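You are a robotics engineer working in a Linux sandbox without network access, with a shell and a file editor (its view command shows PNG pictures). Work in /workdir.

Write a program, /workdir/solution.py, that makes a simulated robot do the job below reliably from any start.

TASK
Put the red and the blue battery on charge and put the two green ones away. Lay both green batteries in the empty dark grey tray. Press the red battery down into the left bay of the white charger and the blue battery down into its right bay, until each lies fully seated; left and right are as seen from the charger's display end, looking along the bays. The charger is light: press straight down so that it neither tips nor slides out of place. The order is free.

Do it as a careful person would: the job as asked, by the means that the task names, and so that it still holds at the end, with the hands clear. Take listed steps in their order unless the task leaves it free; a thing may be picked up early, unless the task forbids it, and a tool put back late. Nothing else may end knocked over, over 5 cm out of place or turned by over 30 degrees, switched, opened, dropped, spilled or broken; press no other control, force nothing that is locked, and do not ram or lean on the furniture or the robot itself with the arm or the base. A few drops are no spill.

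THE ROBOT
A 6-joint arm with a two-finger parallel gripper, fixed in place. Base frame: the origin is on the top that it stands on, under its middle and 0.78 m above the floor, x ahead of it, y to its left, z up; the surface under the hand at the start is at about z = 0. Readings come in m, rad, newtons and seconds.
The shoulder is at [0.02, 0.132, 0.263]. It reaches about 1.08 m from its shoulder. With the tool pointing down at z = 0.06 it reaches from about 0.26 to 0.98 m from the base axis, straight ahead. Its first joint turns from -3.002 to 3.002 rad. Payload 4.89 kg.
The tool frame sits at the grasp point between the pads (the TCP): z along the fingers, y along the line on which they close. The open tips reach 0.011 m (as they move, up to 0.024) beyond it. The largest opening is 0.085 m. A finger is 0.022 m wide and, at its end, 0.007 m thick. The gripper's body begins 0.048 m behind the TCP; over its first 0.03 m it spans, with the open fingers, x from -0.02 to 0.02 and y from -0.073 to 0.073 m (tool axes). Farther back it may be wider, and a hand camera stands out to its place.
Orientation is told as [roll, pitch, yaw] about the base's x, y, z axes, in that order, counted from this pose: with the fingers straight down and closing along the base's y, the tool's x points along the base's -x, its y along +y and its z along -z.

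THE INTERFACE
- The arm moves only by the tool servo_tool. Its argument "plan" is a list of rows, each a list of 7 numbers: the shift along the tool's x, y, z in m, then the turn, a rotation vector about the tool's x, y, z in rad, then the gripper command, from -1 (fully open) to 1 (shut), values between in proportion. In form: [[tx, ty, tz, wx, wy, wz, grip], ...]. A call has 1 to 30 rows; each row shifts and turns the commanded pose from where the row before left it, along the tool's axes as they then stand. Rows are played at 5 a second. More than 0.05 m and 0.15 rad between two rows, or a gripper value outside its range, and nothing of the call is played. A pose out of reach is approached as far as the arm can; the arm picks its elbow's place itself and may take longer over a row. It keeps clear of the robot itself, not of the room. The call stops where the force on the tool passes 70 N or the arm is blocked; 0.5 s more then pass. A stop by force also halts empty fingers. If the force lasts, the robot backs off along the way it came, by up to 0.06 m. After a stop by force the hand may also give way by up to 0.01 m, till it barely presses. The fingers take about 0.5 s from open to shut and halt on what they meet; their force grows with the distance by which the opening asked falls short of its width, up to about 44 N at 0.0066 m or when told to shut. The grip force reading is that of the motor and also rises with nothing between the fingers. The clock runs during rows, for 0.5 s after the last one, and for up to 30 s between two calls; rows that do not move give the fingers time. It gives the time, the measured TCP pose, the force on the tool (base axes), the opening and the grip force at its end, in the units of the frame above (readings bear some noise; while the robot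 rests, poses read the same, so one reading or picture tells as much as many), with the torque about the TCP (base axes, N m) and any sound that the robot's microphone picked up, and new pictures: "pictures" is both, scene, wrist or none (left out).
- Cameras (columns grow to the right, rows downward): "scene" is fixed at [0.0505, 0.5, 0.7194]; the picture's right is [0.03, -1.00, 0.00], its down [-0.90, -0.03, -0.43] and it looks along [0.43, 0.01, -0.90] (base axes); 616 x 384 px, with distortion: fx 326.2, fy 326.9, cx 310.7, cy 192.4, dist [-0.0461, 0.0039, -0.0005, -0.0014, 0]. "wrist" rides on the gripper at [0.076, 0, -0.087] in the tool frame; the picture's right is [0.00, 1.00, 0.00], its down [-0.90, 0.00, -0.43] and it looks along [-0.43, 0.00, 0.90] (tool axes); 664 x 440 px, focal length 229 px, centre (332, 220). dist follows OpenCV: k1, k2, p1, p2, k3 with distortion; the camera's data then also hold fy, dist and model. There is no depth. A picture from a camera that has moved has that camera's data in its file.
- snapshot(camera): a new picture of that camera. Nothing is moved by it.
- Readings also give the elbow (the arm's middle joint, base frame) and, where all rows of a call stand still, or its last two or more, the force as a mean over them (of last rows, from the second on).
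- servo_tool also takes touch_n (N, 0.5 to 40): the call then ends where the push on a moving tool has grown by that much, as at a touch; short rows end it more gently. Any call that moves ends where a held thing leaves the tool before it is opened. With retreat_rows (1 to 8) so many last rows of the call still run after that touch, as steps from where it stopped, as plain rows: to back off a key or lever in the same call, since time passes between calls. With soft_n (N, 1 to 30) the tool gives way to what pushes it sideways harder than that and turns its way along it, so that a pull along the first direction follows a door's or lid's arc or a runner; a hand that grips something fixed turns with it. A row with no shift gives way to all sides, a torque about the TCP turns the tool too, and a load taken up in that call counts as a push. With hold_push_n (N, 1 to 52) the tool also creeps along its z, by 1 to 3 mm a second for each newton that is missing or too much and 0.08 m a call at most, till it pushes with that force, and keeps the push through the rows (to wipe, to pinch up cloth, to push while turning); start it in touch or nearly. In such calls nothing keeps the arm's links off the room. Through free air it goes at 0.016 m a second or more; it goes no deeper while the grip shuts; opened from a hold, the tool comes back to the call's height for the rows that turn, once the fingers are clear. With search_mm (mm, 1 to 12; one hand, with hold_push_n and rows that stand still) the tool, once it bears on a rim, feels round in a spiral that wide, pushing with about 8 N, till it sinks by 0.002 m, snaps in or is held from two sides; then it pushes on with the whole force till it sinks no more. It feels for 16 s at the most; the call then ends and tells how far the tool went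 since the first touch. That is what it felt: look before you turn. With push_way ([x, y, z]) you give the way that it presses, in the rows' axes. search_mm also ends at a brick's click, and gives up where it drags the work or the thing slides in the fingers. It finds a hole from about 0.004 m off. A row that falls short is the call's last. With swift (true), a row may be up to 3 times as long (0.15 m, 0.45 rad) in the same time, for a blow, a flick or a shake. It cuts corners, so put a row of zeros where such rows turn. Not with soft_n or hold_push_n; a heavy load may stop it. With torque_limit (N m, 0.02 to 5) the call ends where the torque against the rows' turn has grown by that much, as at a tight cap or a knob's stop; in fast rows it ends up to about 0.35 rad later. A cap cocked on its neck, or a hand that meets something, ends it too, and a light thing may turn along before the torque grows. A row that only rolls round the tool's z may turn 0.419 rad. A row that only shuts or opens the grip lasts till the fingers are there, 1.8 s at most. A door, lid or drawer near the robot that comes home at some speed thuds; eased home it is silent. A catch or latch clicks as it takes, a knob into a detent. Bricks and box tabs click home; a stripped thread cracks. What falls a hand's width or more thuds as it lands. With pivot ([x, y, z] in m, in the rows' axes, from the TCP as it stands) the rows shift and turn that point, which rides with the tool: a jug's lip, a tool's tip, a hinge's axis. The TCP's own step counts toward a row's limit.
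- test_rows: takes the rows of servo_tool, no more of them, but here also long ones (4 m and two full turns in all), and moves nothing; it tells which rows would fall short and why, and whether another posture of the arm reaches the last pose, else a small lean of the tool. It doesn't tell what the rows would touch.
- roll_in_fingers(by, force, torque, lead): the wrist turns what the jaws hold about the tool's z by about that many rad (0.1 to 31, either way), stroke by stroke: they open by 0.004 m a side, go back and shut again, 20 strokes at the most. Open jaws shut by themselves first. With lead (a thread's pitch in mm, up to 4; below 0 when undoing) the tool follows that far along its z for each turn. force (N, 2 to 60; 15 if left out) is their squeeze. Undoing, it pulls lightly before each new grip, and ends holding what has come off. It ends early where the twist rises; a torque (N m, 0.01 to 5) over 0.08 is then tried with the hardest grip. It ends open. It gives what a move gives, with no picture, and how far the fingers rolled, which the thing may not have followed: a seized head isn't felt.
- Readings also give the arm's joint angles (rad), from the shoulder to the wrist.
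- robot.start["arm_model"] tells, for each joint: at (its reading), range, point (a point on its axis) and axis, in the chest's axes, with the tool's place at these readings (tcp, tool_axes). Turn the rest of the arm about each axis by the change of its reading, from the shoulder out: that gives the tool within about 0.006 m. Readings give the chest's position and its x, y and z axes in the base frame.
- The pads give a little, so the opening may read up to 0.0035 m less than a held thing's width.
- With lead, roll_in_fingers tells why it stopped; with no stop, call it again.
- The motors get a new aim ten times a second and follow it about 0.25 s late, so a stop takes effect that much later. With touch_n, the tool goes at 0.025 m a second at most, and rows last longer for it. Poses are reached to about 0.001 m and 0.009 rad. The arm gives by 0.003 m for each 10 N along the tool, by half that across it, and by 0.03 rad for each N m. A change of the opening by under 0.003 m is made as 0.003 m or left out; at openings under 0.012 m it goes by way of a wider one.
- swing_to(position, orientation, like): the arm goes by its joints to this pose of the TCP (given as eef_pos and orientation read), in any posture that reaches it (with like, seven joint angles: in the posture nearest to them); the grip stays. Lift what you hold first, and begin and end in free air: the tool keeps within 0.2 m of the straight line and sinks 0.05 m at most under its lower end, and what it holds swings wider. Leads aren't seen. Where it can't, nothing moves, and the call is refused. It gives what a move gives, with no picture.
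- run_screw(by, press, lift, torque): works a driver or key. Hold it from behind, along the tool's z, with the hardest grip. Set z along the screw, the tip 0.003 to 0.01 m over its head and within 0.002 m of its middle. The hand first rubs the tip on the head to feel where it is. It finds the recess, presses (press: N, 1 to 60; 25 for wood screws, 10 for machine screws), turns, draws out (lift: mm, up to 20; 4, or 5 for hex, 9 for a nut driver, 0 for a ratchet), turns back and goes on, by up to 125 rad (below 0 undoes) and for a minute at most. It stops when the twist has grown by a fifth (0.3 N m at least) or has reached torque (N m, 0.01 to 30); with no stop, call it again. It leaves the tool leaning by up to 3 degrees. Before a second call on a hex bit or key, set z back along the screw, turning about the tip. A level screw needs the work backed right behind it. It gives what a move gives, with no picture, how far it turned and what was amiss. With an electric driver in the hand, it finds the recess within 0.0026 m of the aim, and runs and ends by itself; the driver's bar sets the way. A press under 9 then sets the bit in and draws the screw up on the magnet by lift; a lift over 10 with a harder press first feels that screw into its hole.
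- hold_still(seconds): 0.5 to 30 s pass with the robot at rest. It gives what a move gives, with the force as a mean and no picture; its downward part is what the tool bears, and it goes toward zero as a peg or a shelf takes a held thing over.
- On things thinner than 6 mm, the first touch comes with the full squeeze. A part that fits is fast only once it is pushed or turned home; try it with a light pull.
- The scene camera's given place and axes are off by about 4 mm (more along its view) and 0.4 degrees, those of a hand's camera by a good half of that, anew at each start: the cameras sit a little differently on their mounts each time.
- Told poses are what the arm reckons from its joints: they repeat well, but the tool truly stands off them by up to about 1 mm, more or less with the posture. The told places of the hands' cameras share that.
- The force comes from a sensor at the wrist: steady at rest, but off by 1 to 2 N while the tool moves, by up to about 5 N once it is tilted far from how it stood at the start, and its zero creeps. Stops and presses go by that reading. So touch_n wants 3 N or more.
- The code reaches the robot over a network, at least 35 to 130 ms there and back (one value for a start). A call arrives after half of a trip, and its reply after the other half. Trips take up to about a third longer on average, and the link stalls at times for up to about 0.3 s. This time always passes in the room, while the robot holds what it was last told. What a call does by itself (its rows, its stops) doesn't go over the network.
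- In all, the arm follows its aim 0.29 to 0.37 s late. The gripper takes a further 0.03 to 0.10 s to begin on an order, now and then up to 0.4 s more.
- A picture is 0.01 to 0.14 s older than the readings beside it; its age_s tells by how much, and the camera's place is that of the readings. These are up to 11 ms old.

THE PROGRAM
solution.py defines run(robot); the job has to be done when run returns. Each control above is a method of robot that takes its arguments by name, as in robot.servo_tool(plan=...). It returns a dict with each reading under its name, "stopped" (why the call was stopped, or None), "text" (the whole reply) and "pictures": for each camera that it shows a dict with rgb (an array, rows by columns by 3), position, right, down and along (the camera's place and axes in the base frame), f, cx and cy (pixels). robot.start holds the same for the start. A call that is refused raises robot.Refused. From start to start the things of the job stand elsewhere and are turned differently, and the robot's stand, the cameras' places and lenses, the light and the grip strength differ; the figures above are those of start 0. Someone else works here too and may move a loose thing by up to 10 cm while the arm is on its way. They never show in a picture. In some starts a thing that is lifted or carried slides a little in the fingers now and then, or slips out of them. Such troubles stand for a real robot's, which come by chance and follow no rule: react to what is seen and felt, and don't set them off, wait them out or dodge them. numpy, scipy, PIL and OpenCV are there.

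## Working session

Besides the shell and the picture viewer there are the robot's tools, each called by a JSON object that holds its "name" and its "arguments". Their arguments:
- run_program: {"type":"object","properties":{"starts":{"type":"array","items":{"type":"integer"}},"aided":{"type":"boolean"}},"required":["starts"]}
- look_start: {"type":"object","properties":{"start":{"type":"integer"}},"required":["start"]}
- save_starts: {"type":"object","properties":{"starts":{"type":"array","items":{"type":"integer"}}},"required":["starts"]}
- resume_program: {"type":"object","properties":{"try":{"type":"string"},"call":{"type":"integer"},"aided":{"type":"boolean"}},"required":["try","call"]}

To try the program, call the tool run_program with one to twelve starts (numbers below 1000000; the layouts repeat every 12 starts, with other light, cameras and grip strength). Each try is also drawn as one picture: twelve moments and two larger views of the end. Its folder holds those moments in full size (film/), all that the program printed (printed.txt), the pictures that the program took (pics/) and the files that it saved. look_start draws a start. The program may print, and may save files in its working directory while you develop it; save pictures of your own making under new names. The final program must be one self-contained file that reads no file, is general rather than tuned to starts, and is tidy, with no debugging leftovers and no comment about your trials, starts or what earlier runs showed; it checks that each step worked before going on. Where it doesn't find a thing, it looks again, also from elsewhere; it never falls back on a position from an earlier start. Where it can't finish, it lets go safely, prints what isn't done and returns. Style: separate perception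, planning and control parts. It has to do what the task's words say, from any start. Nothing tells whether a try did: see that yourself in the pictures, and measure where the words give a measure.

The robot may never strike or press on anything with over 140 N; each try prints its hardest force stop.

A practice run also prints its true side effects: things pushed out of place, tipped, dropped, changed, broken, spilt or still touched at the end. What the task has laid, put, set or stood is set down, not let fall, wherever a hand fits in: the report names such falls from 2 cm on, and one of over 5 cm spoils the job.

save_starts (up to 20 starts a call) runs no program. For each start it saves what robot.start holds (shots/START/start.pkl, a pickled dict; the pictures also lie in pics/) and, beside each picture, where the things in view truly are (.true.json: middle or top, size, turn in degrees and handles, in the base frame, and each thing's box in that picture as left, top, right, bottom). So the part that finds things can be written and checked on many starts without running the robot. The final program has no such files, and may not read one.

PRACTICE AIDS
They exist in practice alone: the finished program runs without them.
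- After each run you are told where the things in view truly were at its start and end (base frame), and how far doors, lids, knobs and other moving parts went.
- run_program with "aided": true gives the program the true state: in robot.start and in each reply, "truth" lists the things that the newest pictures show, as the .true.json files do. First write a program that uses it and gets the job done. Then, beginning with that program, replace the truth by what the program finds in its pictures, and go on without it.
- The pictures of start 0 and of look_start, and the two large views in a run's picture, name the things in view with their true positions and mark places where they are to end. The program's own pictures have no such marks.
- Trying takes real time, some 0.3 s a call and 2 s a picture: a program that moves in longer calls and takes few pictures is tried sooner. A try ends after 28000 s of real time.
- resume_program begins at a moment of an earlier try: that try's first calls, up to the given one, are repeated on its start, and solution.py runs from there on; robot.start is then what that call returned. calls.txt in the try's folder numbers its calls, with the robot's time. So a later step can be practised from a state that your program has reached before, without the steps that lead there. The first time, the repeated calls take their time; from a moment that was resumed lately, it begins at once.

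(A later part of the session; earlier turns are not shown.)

View /workdir/v/m0.png

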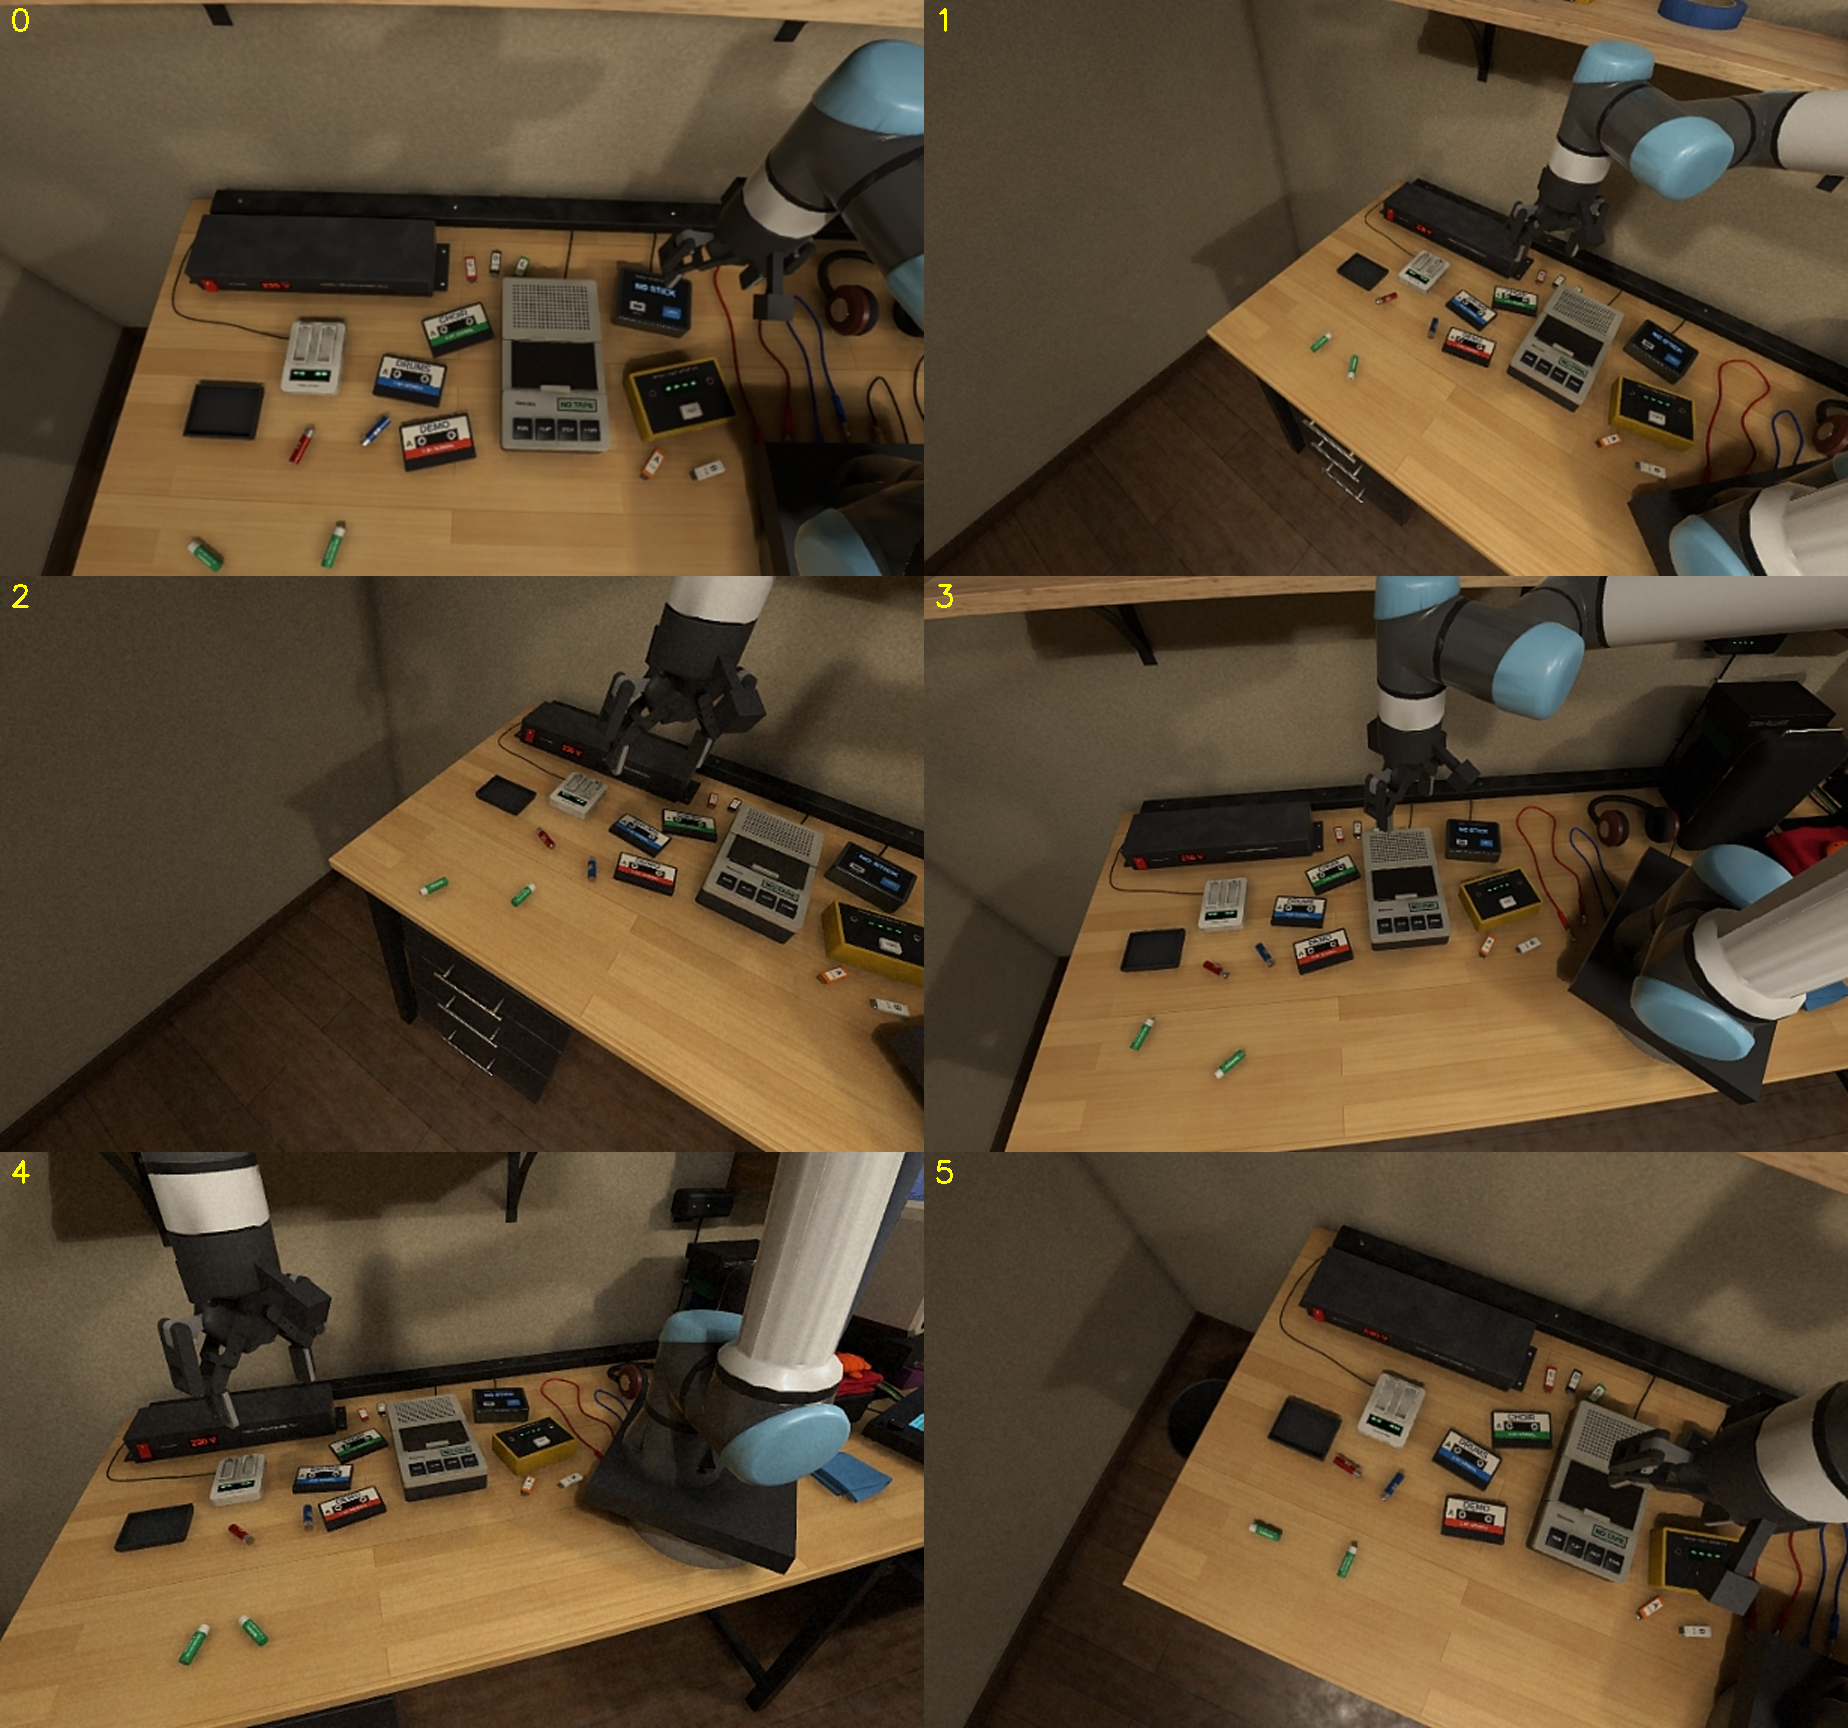

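View /workdir/v/m1.png

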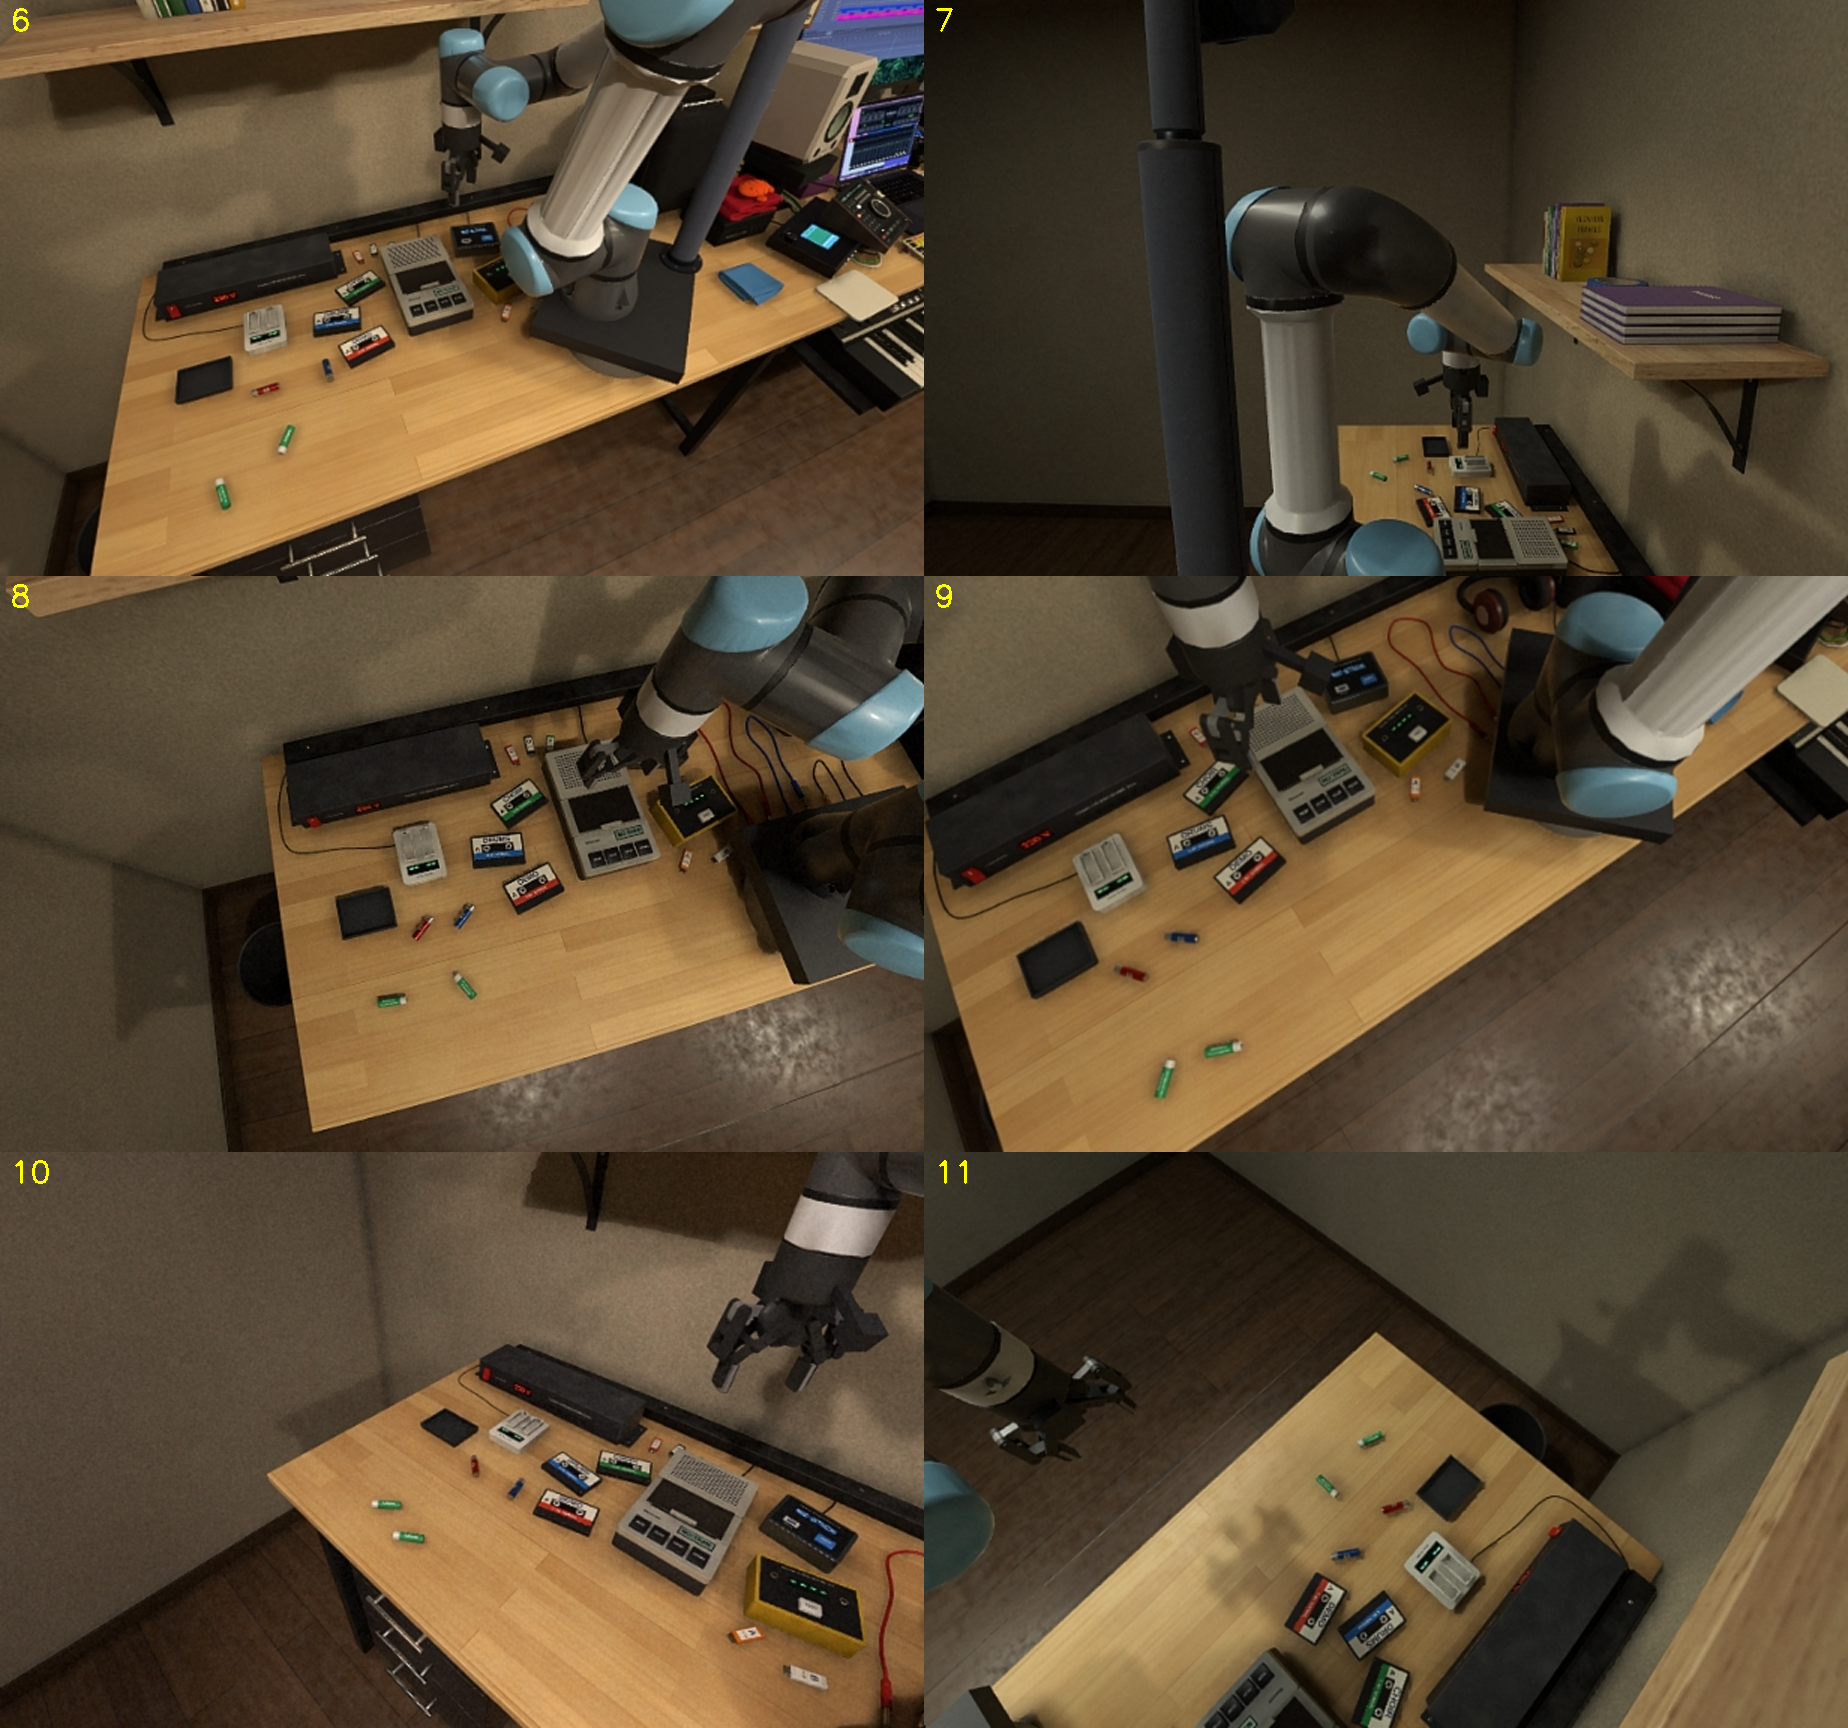

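```bash
cd /workdir; python3 -c "
import pickle,json,numpy as np
for i in range(20):
    t=json.load(open(f'shots/{i}/pics/000_scene.true.json'))['things']
    d=pickle.load(open(f'shots/{i}/start.pkl','rb'))
    print('---',i,d['eef_pos'],d['joint angles'],d['pictures']['scene']['f'],d['pictures']['wrist']['f'])
    for x in t:
        if 'batter' in x['name'] or 'charger' in x['name'] or x['name']=='cassette recorder':
            c=x.get('centre',x.get('top'))
            print('  ',x['name'],c,x['size'],x['yaw'],'r=%.3f az=%.0f'%(np.hypot(*c[:2]),np.degrees(np.arctan2(c[1],c[0]))))
"
```

```text
--- 0 [0.3202, 0.2191, 0.2102] [0.295, -0.264, 0.0, 2.435, 2.169, 1.571, 0.295] 326.2 228.7
   rechargeable battery [-0.001, 0.833, 0.007] [0.014, 0.05, 0.014] -30.0 r=0.833 az=90
   battery tray [0.185, 0.85, 0.003] [0.09, 0.066] -90.0 r=0.870 az=78
   rechargeable battery [0.018, 0.667, 0.007] [0.014, 0.05, 0.014] -105.0 r=0.667 az=88
   aa battery [0.143, 0.729, 0.007] [0.05, 0.014, 0.015] 160.0 r=0.743 az=79
   left charger bay [0.286, 0.748, 0.02] [0.018, 0.053] -90.0 r=0.801 az=69
   aa battery [0.166, 0.629, 0.007] [0.05, 0.014, 0.015] -40.0 r=0.651 az=75
   right charger bay [0.286, 0.712, 0.02] [0.018, 0.053] -90.0 r=0.767 az=68
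   cassette recorder [0.27, 0.38, 0.025] [0.144, 0.25, 0.05] -90.0 r=0.466 az=55
--- 1 [0.4863, 0.1895, 0.2709] [0.127, -0.009, 0.0, 2.042, 2.033, 1.571, 0.127] 274.7 228.7
   rechargeable battery [0.542, 0.574, 0.007] [0.014, 0.05, 0.014] -138.0 r=0.789 az=47
   battery tray [0.732, 0.47, 0.003] [0.09, 0.066] -135.0 r=0.870 az=33
   rechargeable battery [0.473, 0.514, 0.007] [0.014, 0.05, 0.014] 76.0 r=0.699 az=47
   aa battery [0.64, 0.425, 0.007] [0.05, 0.014, 0.015] -71.0 r=0.768 az=34
   left charger bay [0.731, 0.327, 0.02] [0.018, 0.053] -135.0 r=0.801 az=24
   aa battery [0.545, 0.337, 0.007] [0.05, 0.014, 0.015] -25.0 r=0.641 az=32
   right charger bay [0.706, 0.301, 0.02] [0.018, 0.053] -135.0 r=0.767 az=23
   cassette recorder [0.46, 0.078, 0.025] [0.144, 0.25, 0.05] -135.0 r=0.467 az=10
--- 2 [0.4148, 0.3872, 0.2999] [0.572, 0.101, 0.0, 1.847, 1.948, 1.573, 0.571] 289.9 228.7
   rechargeable battery [0.511, 0.639, 0.007] [0.014, 0.05, 0.014] 25.0 r=0.818 az=51
   battery tray [0.732, 0.47, 0.003] [0.09, 0.066] -135.0 r=0.870 az=33
   rechargeable battery [0.474, 0.494, 0.007] [0.014, 0.05, 0.014] -141.0 r=0.685 az=46
   aa battery [0.597, 0.423, 0.007] [0.05, 0.014, 0.015] -162.0 r=0.732 az=35
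   left charger bay [0.731, 0.327, 0.02] [0.018, 0.053] -135.0 r=0.801 az=24
   aa battery [0.512, 0.363, 0.007] [0.05, 0.014, 0.015] 161.0 r=0.628 az=35
   right charger bay [0.706, 0.301, 0.02] [0.018, 0.053] -135.0 r=0.767 az=23
   battery charger [0.707, 0.325, 0.014] [0.082, 0.108, 0.028] -135.0 r=0.778 az=25
   cassette recorder [0.46, 0.078, 0.025] [0.144, 0.25, 0.05] -135.0 r=0.467 az=10
--- 3 [0.4716, 0.1472, 0.2876] [0.03, -0.105, 0.0, 2.086, 1.983, 1.569, 0.03] 282.4 228.7
   rechargeable battery [0.65, 0.603, 0.007] [0.014, 0.05, 0.014] -156.0 r=0.887 az=43
   battery tray [0.767, 0.506, 0.003] [0.09, 0.066] -135.0 r=0.919 az=33
   rechargeable battery [0.503, 0.54, 0.007] [0.014, 0.05, 0.014] -7.0 r=0.738 az=47
   aa battery [0.646, 0.456, 0.007] [0.05, 0.014, 0.015] 13.0 r=0.791 az=35
   left charger bay [0.766, 0.362, 0.02] [0.018, 0.053] -135.0 r=0.847 az=25
   aa battery [0.601, 0.381, 0.007] [0.05, 0.014, 0.015] -12.0 r=0.712 az=32
   right charger bay [0.741, 0.337, 0.02] [0.018, 0.053] -135.0 r=0.814 az=24
   cassette recorder [0.495, 0.113, 0.025] [0.144, 0.25, 0.05] -135.0 r=0.508 az=13
--- 4 [0.4056, 0.4157, 0.3284] [0.627, 0.115, 0.0, 1.752, 1.869, 1.571, 0.627] 310.1 228.7
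   rechargeable battery [0.498, 0.56, 0.007] [0.014, 0.05, 0.014] -156.0 r=0.749 az=48
   battery tray [0.732, 0.47, 0.003] [0.09, 0.066] -135.0 r=0.870 az=33
   rechargeable battery [0.45, 0.508, 0.007] [0.014, 0.05, 0.014] -99.0 r=0.679 az=48
   aa battery [0.599, 0.408, 0.007] [0.05, 0.014, 0.015] -4.0 r=0.725 az=34
   left charger bay [0.731, 0.327, 0.02] [0.018, 0.053] -135.0 r=0.801 az=24
   aa battery [0.535, 0.329, 0.007] [0.05, 0.014, 0.015] -43.0 r=0.628 az=32
   right charger bay [0.706, 0.301, 0.02] [0.018, 0.053] -135.0 r=0.767 az=23
   battery charger [0.707, 0.325, 0.014] [0.082, 0.108, 0.028] -135.0 r=0.778 az=25
--- 5 [0.1988, 0.4306, 0.3207] [0.958, -0.094, 0.0, 1.986, 1.892, 1.571, 0.958] 300.0 228.7
   rechargeable battery [0.011, 0.837, 0.007] [0.014, 0.05, 0.014] 1.0 r=0.837 az=89
   battery tray [0.185, 0.85, 0.003] [0.09, 0.066] -90.0 r=0.870 az=78
   rechargeable battery [0.02, 0.7, 0.007] [0.014, 0.05, 0.014] -90.0 r=0.700 az=88
   aa battery [0.155, 0.759, 0.007] [0.05, 0.014, 0.015] 80.0 r=0.775 az=78
   left charger bay [0.286, 0.748, 0.02] [0.018, 0.053] -90.0 r=0.801 az=69
   aa battery [0.153, 0.681, 0.007] [0.05, 0.014, 0.015] -14.0 r=0.698 az=77
   right charger bay [0.286, 0.712, 0.02] [0.018, 0.053] -90.0 r=0.767 az=68
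   cassette recorder [0.27, 0.38, 0.025] [0.144, 0.25, 0.05] -90.0 r=0.466 az=55
--- 6 [0.3807, -0.0755, 0.2101] [-0.649, -0.3, 0.0, 2.457, 2.159, 1.573, -0.649] 293.8 228.7
   rechargeable battery [0.505, 0.582, 0.007] [0.014, 0.05, 0.014] -122.0 r=0.771 az=49
   battery tray [0.696, 0.435, 0.003] [0.09, 0.066] -135.0 r=0.821 az=32
   rechargeable battery [0.472, 0.467, 0.007] [0.014, 0.05, 0.014] 17.0 r=0.664 az=45
   aa battery [0.573, 0.403, 0.007] [0.05, 0.014, 0.015] -135.0 r=0.701 az=35
   left charger bay [0.696, 0.291, 0.02] [0.018, 0.053] -135.0 r=0.754 az=23
   aa battery [0.491, 0.32, 0.007] [0.05, 0.014, 0.015] -42.0 r=0.586 az=33
   right charger bay [0.67, 0.266, 0.02] [0.018, 0.053] -135.0 r=0.721 az=22
   cassette recorder [0.424, 0.043, 0.025] [0.144, 0.25, 0.05] -135.0 r=0.426 az=6
--- 7 [0.1947, 0.4324, 0.2615] [0.969, -0.031, 0.0, 2.091, 2.061, 1.571, 0.969] 325.1 228.7
   rechargeable battery [0.079, 0.78, 0.007] [0.014, 0.05, 0.014] 118.0 r=0.784 az=84
   battery tray [0.185, 0.85, 0.003] [0.09, 0.066] -90.0 r=0.870 az=78
   rechargeable battery [0.018, 0.689, 0.007] [0.014, 0.05, 0.014] 56.0 r=0.689 az=89
   aa battery [0.159, 0.734, 0.007] [0.05, 0.014, 0.015] -93.0 r=0.751 az=78
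   left charger bay [0.286, 0.748, 0.02] [0.018, 0.053] -90.0 r=0.801 az=69
   aa battery [0.135, 0.623, 0.007] [0.05, 0.014, 0.015] -37.0 r=0.637 az=78
   right charger bay [0.286, 0.712, 0.02] [0.018, 0.053] -90.0 r=0.767 az=68
   cassette recorder [0.27, 0.38, 0.025] [0.144, 0.25, 0.05] -90.0 r=0.466 az=55
--- 8 [0.2547, 0.3638, 0.2104] [0.749, -0.056, 0.0, 2.269, 2.213, 1.571, 0.75] 261.9 228.7
   rechargeable battery [0.023, 0.785, 0.007] [0.014, 0.05, 0.014] 174.0 r=0.785 az=88
   battery tray [0.185, 0.8, 0.003] [0.09, 0.066] -90.0 r=0.821 az=77
   rechargeable battery [0.017, 0.657, 0.007] [0.014, 0.05, 0.014] -63.0 r=0.657 az=89
   aa battery [0.134, 0.705, 0.007] [0.05, 0.014, 0.015] 128.0 r=0.718 az=79
   left charger bay [0.286, 0.698, 0.02] [0.018, 0.053] -90.0 r=0.754 az=68
   aa battery [0.136, 0.627, 0.007] [0.05, 0.014, 0.015] 129.0 r=0.642 az=78
   right charger bay [0.286, 0.662, 0.02] [0.018, 0.053] -90.0 r=0.721 az=67
   cassette recorder [0.27, 0.33, 0.025] [0.144, 0.25, 0.05] -90.0 r=0.426 az=51
--- 9 [0.4311, 0.1911, 0.2732] [0.148, -0.138, 0.0, 2.154, 2.016, 1.571, 0.15] 323.5 228.7
   rechargeable battery [0.513, 0.589, 0.007] [0.014, 0.05, 0.014] -178.0 r=0.781 az=49
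   battery tray [0.732, 0.47, 0.003] [0.09, 0.066] -135.0 r=0.870 az=33
   rechargeable battery [0.445, 0.536, 0.007] [0.014, 0.05, 0.014] 114.0 r=0.697 az=50
   aa battery [0.614, 0.465, 0.007] [0.05, 0.014, 0.015] 176.0 r=0.770 az=37
   left charger bay [0.731, 0.327, 0.02] [0.018, 0.053] -135.0 r=0.801 az=24
   aa battery [0.558, 0.399, 0.007] [0.05, 0.014, 0.015] -174.0 r=0.686 az=36
   right charger bay [0.706, 0.301, 0.02] [0.018, 0.053] -135.0 r=0.767 az=23
   cassette recorder [0.46, 0.078, 0.025] [0.144, 0.25, 0.05] -135.0 r=0.467 az=10
--- 10 [0.4523, 0.1429, 0.3083] [0.023, -0.175, 0.0, 2.087, 1.913, 1.571, 0.021] 283.6 228.7
   rechargeable battery [0.552, 0.617, 0.007] [0.014, 0.05, 0.014] -5.0 r=0.828 az=48
   battery tray [0.767, 0.506, 0.003] [0.09, 0.066] -135.0 r=0.919 az=33
   rechargeable battery [0.481, 0.574, 0.007] [0.014, 0.05, 0.014] -12.0 r=0.749 az=50
   aa battery [0.643, 0.458, 0.007] [0.05, 0.014, 0.015] -178.0 r=0.789 az=35
   left charger bay [0.767, 0.362, 0.02] [0.018, 0.053] -135.0 r=0.848 az=25
   aa battery [0.581, 0.388, 0.007] [0.05, 0.014, 0.015] 146.0 r=0.699 az=34
   right charger bay [0.741, 0.337, 0.02] [0.018, 0.053] -135.0 r=0.814 az=24
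   cassette recorder [0.495, 0.113, 0.025] [0.144, 0.25, 0.05] -135.0 r=0.508 az=13
--- 11 [-0.1985, 0.5291, 0.2365] [1.796, 0.311, 0.0, 1.763, 2.073, 1.571, 1.796] 263.1 228.7
   rechargeable battery [0.014, 0.819, 0.007] [0.014, 0.05, 0.014] 159.0 r=0.819 az=89
   battery tray [0.185, 0.85, 0.003] [0.09, 0.066] -90.0 r=0.870 az=78
   rechargeable battery [0.02, 0.7, 0.007] [0.014, 0.05, 0.014] -90.0 r=0.700 az=88
   aa battery [0.138, 0.757, 0.007] [0.05, 0.014, 0.015] -120.0 r=0.769 az=80
   left charger bay [0.286, 0.748, 0.02] [0.018, 0.053] -90.0 r=0.801 az=69
   aa battery [0.13, 0.636, 0.007] [0.05, 0.014, 0.015] 53.0 r=0.649 az=78
   right charger bay [0.286, 0.712, 0.02] [0.018, 0.053] -90.0 r=0.767 az=68
--- 12 [-0.1051, 0.6321, 0.3262] [1.62, 0.379, 0.0, 1.424, 1.805, 1.571, 1.62] 305.3 228.7
   rechargeable battery [-0.001, 0.833, 0.007] [0.014, 0.05, 0.014] -30.0 r=0.833 az=90
   battery tray [0.185, 0.85, 0.003] [0.09, 0.066] -90.0 r=0.870 az=78
   rechargeable battery [0.018, 0.667, 0.007] [0.014, 0.05, 0.014] -105.0 r=0.667 az=88
   aa battery [0.143, 0.729, 0.007] [0.05, 0.014, 0.015] 160.0 r=0.743 az=79
   left charger bay [0.286, 0.748, 0.02] [0.018, 0.053] -90.0 r=0.801 az=69
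   aa battery [0.166, 0.629, 0.007] [0.05, 0.014, 0.015] -40.0 r=0.651 az=75
   right charger bay [0.286, 0.712, 0.02] [0.018, 0.053] -90.0 r=0.767 az=68
--- 13 [0.1924, 0.3909, 0.2843] [0.913, -0.164, 0.0, 2.143, 1.981, 1.571, 0.913] 334.2 228.7
   rechargeable battery [0.542, 0.574, 0.007] [0.014, 0.05, 0.014] -138.0 r=0.789 az=47
   battery tray [0.732, 0.47, 0.003] [0.09, 0.066] -135.0 r=0.870 az=33
   rechargeable battery [0.473, 0.514, 0.007] [0.014, 0.05, 0.014] 76.0 r=0.699 az=47
   aa battery [0.64, 0.425, 0.007] [0.05, 0.014, 0.015] -71.0 r=0.768 az=34
   left charger bay [0.731, 0.327, 0.02] [0.018, 0.053] -135.0 r=0.801 az=24
   aa battery [0.545, 0.337, 0.007] [0.05, 0.014, 0.015] -25.0 r=0.641 az=32
   right charger bay [0.706, 0.301, 0.02] [0.018, 0.053] -135.0 r=0.767 az=23
--- 14 [0.2274, 0.5462, 0.2323] [1.037, 0.278, 0.0, 1.82, 2.098, 1.571, 1.037] 288.4 228.7
   rechargeable battery [0.511, 0.639, 0.007] [0.014, 0.05, 0.014] 25.0 r=0.818 az=51
   battery tray [0.732, 0.47, 0.003] [0.09, 0.066] -135.0 r=0.870 az=33
   rechargeable battery [0.474, 0.494, 0.007] [0.014, 0.05, 0.014] -141.0 r=0.685 az=46
   aa battery [0.597, 0.423, 0.007] [0.05, 0.014, 0.015] -162.0 r=0.732 az=35
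   left charger bay [0.731, 0.327, 0.02] [0.018, 0.053] -135.0 r=0.801 az=24
   aa battery [0.512, 0.363, 0.007] [0.05, 0.014, 0.015] 161.0 r=0.628 az=35
   right charger bay [0.706, 0.301, 0.02] [0.018, 0.053] -135.0 r=0.767 az=23
--- 15 [0.2371, 0.5223, 0.2886] [0.998, 0.173, 0.0, 1.792, 1.967, 1.571, 1.0] 267.9 228.7
   rechargeable battery [0.65, 0.603, 0.007] [0.014, 0.05, 0.014] -156.0 r=0.887 az=43
   battery tray [0.767, 0.506, 0.003] [0.09, 0.066] -135.0 r=0.919 az=33
   rechargeable battery [0.503, 0.54, 0.007] [0.014, 0.05, 0.014] -7.0 r=0.738 az=47
   aa battery [0.647, 0.455, 0.007] [0.05, 0.014, 0.015] 13.0 r=0.791 az=35
   left charger bay [0.767, 0.362, 0.02] [0.018, 0.053] -135.0 r=0.848 az=25
   aa battery [0.601, 0.381, 0.007] [0.05, 0.014, 0.015] -12.0 r=0.712 az=32
   right charger bay [0.741, 0.337, 0.02] [0.018, 0.053] -135.0 r=0.814 az=24
--- 16 [0.1928, 0.4535, 0.283] [0.998, -0.009, 0.0, 2.007, 2.0, 1.571, 0.998] 255.6 228.7
   rechargeable battery [0.498, 0.56, 0.007] [0.014, 0.05, 0.014] -156.0 r=0.749 az=48
   battery tray [0.732, 0.47, 0.003] [0.09, 0.066] -135.0 r=0.870 az=33
   rechargeable battery [0.45, 0.508, 0.007] [0.014, 0.05, 0.014] -99.0 r=0.679 az=48
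   aa battery [0.599, 0.408, 0.007] [0.05, 0.014, 0.015] -4.0 r=0.725 az=34
   left charger bay [0.731, 0.327, 0.02] [0.018, 0.053] -135.0 r=0.801 az=24
   aa battery [0.535, 0.329, 0.007] [0.05, 0.014, 0.015] -43.0 r=0.628 az=32
   right charger bay [0.706, 0.301, 0.02] [0.018, 0.053] -135.0 r=0.767 az=23
--- 17 [-0.2591, 0.5719, 0.2371] [1.874, 0.454, 0.0, 1.555, 2.009, 1.573, 1.874] 256.3 228.7
   rechargeable battery [0.011, 0.837, 0.007] [0.014, 0.05, 0.014] 1.0 r=0.837 az=89
   battery tray [0.185, 0.85, 0.003] [0.09, 0.066] -90.0 r=0.870 az=78
   rechargeable battery [0.02, 0.7, 0.007] [0.014, 0.05, 0.014] -90.0 r=0.700 az=88
   aa battery [0.155, 0.759, 0.007] [0.05, 0.014, 0.015] 80.0 r=0.775 az=78
   left charger bay [0.286, 0.748, 0.02] [0.018, 0.053] -90.0 r=0.801 az=69
   aa battery [0.153, 0.681, 0.007] [0.05, 0.014, 0.015] -14.0 r=0.698 az=77
   right charger bay [0.286, 0.712, 0.02] [0.018, 0.053] -90.0 r=0.767 az=68
--- 18 [0.3108, 0.3726, 0.2432] [0.675, -0.016, 0.0, 2.129, 2.114, 1.573, 0.672] 333.3 228.7
   rechargeable battery [0.505, 0.582, 0.007] [0.014, 0.05, 0.014] -122.0 r=0.771 az=49
   battery tray [0.696, 0.435, 0.003] [0.09, 0.066] -135.0 r=0.821 az=32
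   rechargeable battery [0.472, 0.467, 0.007] [0.014, 0.05, 0.014] 17.0 r=0.664 az=45
   aa battery [0.573, 0.403, 0.007] [0.05, 0.014, 0.015] -135.0 r=0.701 az=35
   left charger bay [0.696, 0.291, 0.02] [0.018, 0.053] -135.0 r=0.754 az=23
   aa battery [0.491, 0.32, 0.007] [0.05, 0.014, 0.015] -42.0 r=0.586 az=33
   right charger bay [0.67, 0.266, 0.02] [0.018, 0.053] -135.0 r=0.721 az=22
   cassette recorder [0.424, 0.043, 0.025] [0.144, 0.25, 0.05] -135.0 r=0.426 az=6
--- 19 [-0.2959, 0.5547, 0.2524] [1.937, 0.447, 0.0, 1.524, 1.972, 1.571, 1.937] 234.4 228.7
   rechargeable battery [0.079, 0.78, 0.007] [0.014, 0.05, 0.014] 118.0 r=0.784 az=84
   battery tray [0.185, 0.85, 0.003] [0.09, 0.066] -90.0 r=0.870 az=78
   rechargeable battery [0.018, 0.689, 0.007] [0.014, 0.05, 0.014] 56.0 r=0.689 az=89
   aa battery [0.159, 0.734, 0.007] [0.05, 0.014, 0.015] -93.0 r=0.751 az=78
   left charger bay [0.286, 0.748, 0.02] [0.018, 0.053] -90.0 r=0.801 az=69
   aa battery [0.135, 0.623, 0.007] [0.05, 0.014, 0.015] -37.0 r=0.637 az=78
   right charger bay [0.286, 0.712, 0.02] [0.018, 0.053] -90.0 r=0.767 az=68
```

```bash
cd /workdir; cat > base.py <<'EOF'
import pickle
import numpy as np
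from scipy.spatial.transform import Rotation as Rot
DOWN = np.diag([-1.0, 1.0, -1.0])
def down(yaw, lean=0.0):
    return Rot.from_euler('z', yaw).as_matrix() @ DOWN @ Rot.from_euler('y', lean).as_matrix()
class Arm:
    def __init__(s, robot):
        s.r = robot; s.last = robot.start; s.grip = -1.0; s.log=[]
    @property
    def p(s): return np.array(s.last['eef_pos'], float)
    @property
    def R(s): return Rot.from_euler('xyz', s.last['orientation']).as_matrix() @ DOWN
    def rows(s, p, R, step=0.04, turn=0.12):
        p0, R0 = s.p, s.R
        w = Rot.from_matrix(R0.T @ R).as_rotvec()
        n = max(1, int(np.ceil(max(np.linalg.norm(p - p0) / step, np.linalg.norm(w) / turn))))
        out = []; Rk = R0
        for k in range(n):
            out.append([*(Rk.T @ (p - p0) / n), *(w / n), s.grip])
            Rk = Rk @ Rot.from_rotvec(w / n).as_matrix()
        return [[float(v) for v in r] for r in out]
    def call(s, tag='', **kw):
        s.last = s.r.servo_tool(**kw)
        s.log.append((tag, s.last))
        l=s.last
        print(tag, 't', l['time_s'], l['eef_pos'], l['orientation'], 'F', l['force'], 'T', l['torque'], 'op', l['opening'], l['gripper_force'], 'stop', l['stopped'], {k:v for k,v in l.items() if 'sound' in k}, l['joint angles'])
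        return l
    def go(s, p, R=None, pics='none', tag='', step=0.04, **kw):
        R = s.R if R is None else R
        rows = s.rows(np.array(p, float), R, step)
        while len(rows) > 30:
            s.call(tag, plan=rows[:30], **kw); rows = rows[30:]
        return s.call(tag+' ->%s'%np.round(p,4), plan=rows, pictures=pics, **kw)
    def setgrip(s, g, pics='none', n=1, tag='grip'):
        s.grip = g
        return s.call(tag, plan=[[0,0,0,0,0,0,g]]*n, pictures=pics)
    def save(s):
        pickle.dump(s.log, open('log.pkl', 'wb'))
def gcmd(w): return float(np.clip(1 - 2 * w / 0.085, -1, 1))
EOF
cat base.py > solution.py; cat >> solution.py <<'EOF'
def run(robot):
    a = Arm(robot)
    T = robot.start['truth']
    print(type(T), str(T)[:600])
    T = T if isinstance(T, list) else T.get('things', T)
    L = [t for t in T if t['name']=='left charger bay'][0]; Rr=[t for t in T if t['name']=='right charger bay'][0]
    c = (np.array(L['top'])+np.array(Rr['top']))/2
    yaw = np.radians(L['yaw']+90)
    u = np.array([np.cos(yaw), np.sin(yaw), 0])
    z = np.array([0,0,1.])
    c0 = c*[1,1,0]
    a.go(c0-0.15*u+0.22*z, down(yaw), 'both')
    print(a.last['text'])
    a.go(c0-0.15*u+0.22*z, down(yaw,0.44), 'both')
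    a.go(c0-0.15*u+0.22*z, down(yaw,-0.44), 'both')
    a.go(c0+0.12*z, down(yaw), 'both')
    a.go(c0+0.06*z, down(yaw), 'both')
    a.setgrip(gcmd(0.04),'wrist')
    a.setgrip(gcmd(0.025),'wrist')
    a.setgrip(gcmd(0.014),'wrist')
    a.setgrip(1,'both')
    a.setgrip(-1)
    a.go(c0+0.07*z, down(yaw+1.57), 'both')
    a.go(c0+0.07*z, down(yaw+3.1), 'both')
    a.go(c0+0.05*z-0.05*u, down(yaw+3.1), 'both')
    a.go(c0+0.05*z-0.13*u, down(yaw+1.5), 'both')
    a.go(c0+0.05*z-0.22*u, down(yaw), 'both')
    a.save()
EOF
```

```text
(no output)
```

{"name": "run_program", "arguments": {"starts": [0], "aided": true}}

```text
start 0: the program ran to its end; ended at 31 s after 15 calls; force stops 0; side effects: none; picture: runs/002_start0/film.png
truly, at the start (base frame, m): rechargeable battery middle [-0.001, 0.833, 0.007], turned -30.0 degrees; battery tray top [0.185, 0.85, 0.003], turned -90.0 degrees; rechargeable battery middle [0.018, 0.667, 0.007], turned -105.0 degrees; aa battery middle [0.143, 0.729, 0.007], turned 160.0 degrees; left charger bay top [0.286, 0.748, 0.02], turned -90.0 degrees; aa battery middle [0.166, 0.629, 0.007], turned -40.0 degrees; right charger bay top [0.286, 0.712, 0.02], turned -90.0 degrees; copy key middle [0.35, 0.193, 0.036], slid to -0.0 (shut 0.0, open 0.002); back-up dock middle [0.375, 0.215, 0.017], turned -101.0 degrees; test key middle [0.201, 0.19, 0.043], slid to -0.0 (shut 0.0, open 0.002); cable tester middle [0.222, 0.195, 0.02], turned -77.0 degrees; cassette lid middle [0.255, 0.38, 0.052], turned to 0.0 degrees (shut 0.0, open 95.0); tape forward key middle [0.169, 0.335, 0.053], slid to -0.0 (shut 0.0, open 0.003); cassette recorder middle [0.27, 0.38, 0.025], turned -90.0 degrees; dock lead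 middle [0.466, 0.197, 0.007]; tape stop key middle [0.169, 0.365, 0.053], slid to -0.0 (shut 0.0, open 0.003)
truly, at the end (base frame, m): rechargeable battery middle [-0.001, 0.833, 0.007], turned -30.0 degrees; battery tray top [0.185, 0.85, 0.003], turned -90.0 degrees; rechargeable battery middle [0.018, 0.667, 0.007], turned -105.0 degrees; aa battery middle [0.143, 0.729, 0.007], turned 160.0 degrees; left charger bay top [0.286, 0.748, 0.02], turned -90.0 degrees; aa battery middle [0.166, 0.629, 0.007], turned -40.0 degrees; battery tray middle [0.185, 0.85, 0.007], turned -90.0 degrees; battery charger middle [0.27, 0.73, 0.014], turned -90.0 degrees; demo cassette middle [0.155, 0.54, 0.005], turned -77.0 degrees; drums cassette middle [0.242, 0.585, 0.005], turned -99.0 degrees; tape rewind key middle [0.169, 0.425, 0.053], slid to -0.0 (shut 0.0, open 0.003); choir cassette middle [0.325, 0.518, 0.005], turned -69.0 degrees; tape play key middle [0.169, 0.395, 0.053], slid to -0.0 (shut 0.0, open 0.003); studio mains switch middle [0.376, 0.91, 0.03], turned to 14.0 degrees (shut -14.0, open 14.0); charger lead middle [0.375, 0.922, 0.003]; tape stop key middle [0.169, 0.365, 0.053], slid to -0.0 (shut 0.0, open 0.003)
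truly, parts that move: copy key slides from 0 (shut) to 2 (open) mm: -0 at the start, -0 to -0 on the way, -0 at the end; test key slides from 0 (shut) to 2 (open) mm: -0 at the start, -0 to -0 on the way, -0 at the end; cassette lid turns from 0 (shut) to 95 (open) degrees: 0 at the start, 0 to 0 on the way, 0 at the end; tape forward key slides from 0 (shut) to 3 (open) mm: -0 at the start, -0 to -0 on the way, -0 at the end; tape stop key slides from 0 (shut) to 3 (open) mm: -0 at the start, -0 to -0 on the way, -0 at the end; tape rewind key slides from 0 (shut) to 3 (open) mm: -0 at the start, -0 to -0 on the way, -0 at the end; tape play key slides from 0 (shut) to 3 (open) mm: -0 at the start, -0 to -0 on the way, -0 at the end; studio mains switch turns from -14 (shut) to 14 (open) degrees: 14 at the start, 14 to 14 on the way, 14 at the end
] T [-0.11, -0.22, 0.04] op 0.0852 0.0 stop None {} [1.154, 0.696, 0.0, 1.222, 1.726, 1.171, 1.112]
 ->[0.136 0.73  0.22 ] t 7.4 [0.1378, 0.73, 0.2219] [0.007, -0.436, -0.002] F [0.1, 0.2, 0.3] T [0.05, 0.01, 0.0] op 0.0852 0.1 stop None {} [1.419, 0.661, 0.0, 1.342, 2.08, 2.002, 1.403]
 ->[0.286 0.73  0.12 ] t 9.2 [0.2875, 0.7287, 0.1198] [0.002, -0.004, 0.0] F [-0.3, -0.3, 0.3] T [0.05, -0.05, 0.0] op 0.0852 0.1 stop None {} [1.093, 0.815, 0.0, 1.269, 2.087, 1.573, 1.091]
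 ->[0.286 0.73  0.06 ] t 10.3 [0.2853, 0.7305, 0.0605] [-0.005, -0.005, 0.0] F [-0.2, -0.4, 0.6] T [0.04, -0.06, 0.01] op 0.0852 0.2 stop None {} [1.098, 0.899, 0.0, 1.283, 2.178, 1.578, 1.098]
grip t 11.6 [0.2854, 0.7302, 0.0601] [-0.005, 0.002, 0.0] F [-0.3, -0.4, 0.6] T [0.07, -0.06, 0.02] op 0.0404 0.0 stop None {} [1.096, 0.899, 0.0, 1.281, 2.175, 1.571, 1.094]
grip t 12.7 [0.2854, 0.7302, 0.06] [-0.005, 0.002, 0.0] F [-0.4, -0.2, 0.7] T [0.04, -0.06, 0.02] op 0.0252 0.0 stop None {} [1.096, 0.899, 0.0, 1.281, 2.175, 1.571, 1.094]
grip t 13.8 [0.2854, 0.7302, 0.06] [-0.005, 0.002, 0.0] F [0.2, -0.3, 0.6] T [0.06, 0.02, 0.02] op 0.0144 0.1 stop None {} [1.096, 0.899, 0.0, 1.281, 2.175, 1.571, 1.094]
grip t 14.9 [0.2854, 0.7302, 0.06] [-0.005, 0.002, 0.0] F [-0.3, -0.3, 0.8] T [0.05, -0.05, 0.01] op 0.0 32.6 stop None {} [1.096, 0.899, 0.0, 1.281, 2.175, 1.571, 1.094]
grip t 16.5 [0.2854, 0.7304, 0.06] [-0.005, 0.002, 0.0] F [0.0, -0.4, 0.6] T [0.07, -0.01, 0.01] op 0.0852 0.0 stop None {} [1.096, 0.899, 0.0, 1.281, 2.175, 1.571, 1.094]
 ->[0.286 0.73  0.07 ] t 20.0 [0.2854, 0.7301, 0.07] [-0.004, 0.004, 1.567] F [-0.4, -0.5, -0.4] T [0.07, -0.07, -0.02] op 0.0852 0.0 stop None {} [1.096, 0.883, 0.0, 1.285, 2.168, 1.576, -0.471]
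 ->[0.286 0.73  0.07 ] t 23.3 [0.2855, 0.7303, 0.0698] [-0.002, 0.001, 3.1] F [-0.5, -0.4, 0.3] T [0.04, -0.05, -0.01] op 0.0852 0.0 stop None {} [1.096, 0.883, 0.0, 1.288, 2.173, 1.573, -2.005]
 ->[0.236 0.73  0.05 ] t 24.4 [0.2363, 0.7299, 0.0504] [0.0, -0.004, 3.098] F [0.7, -0.7, 0.0] T [0.12, 0.08, 0.0] op 0.0852 0.1 stop None {} [1.154, 0.885, 0.0, 1.346, 2.229, 1.567, -1.944]
 ->[0.156 0.73  0.05 ] t 27.9 [0.156, 0.7292, 0.0503] [0.0, -0.005, 1.501] F [0.3, -0.1, 0.3] T [0.01, 0.04, 0.0] op 0.0852 0.0 stop None {} [1.257, 0.853, 0.0, 1.41, 2.271, 1.571, -0.244]
 ->[0.066 0.73  0.05 ] t 31.3 [0.0657, 0.7297, 0.0502] [-0.002, -0.003, -0.002] F [0.4, -0.3, 0.1] T [0.06, 0.06, 0.0] op 0.0852 0.1 stop None {} [1.381, 0.845, 0.0, 1.426, 2.271, 1.576, 1.381]
```

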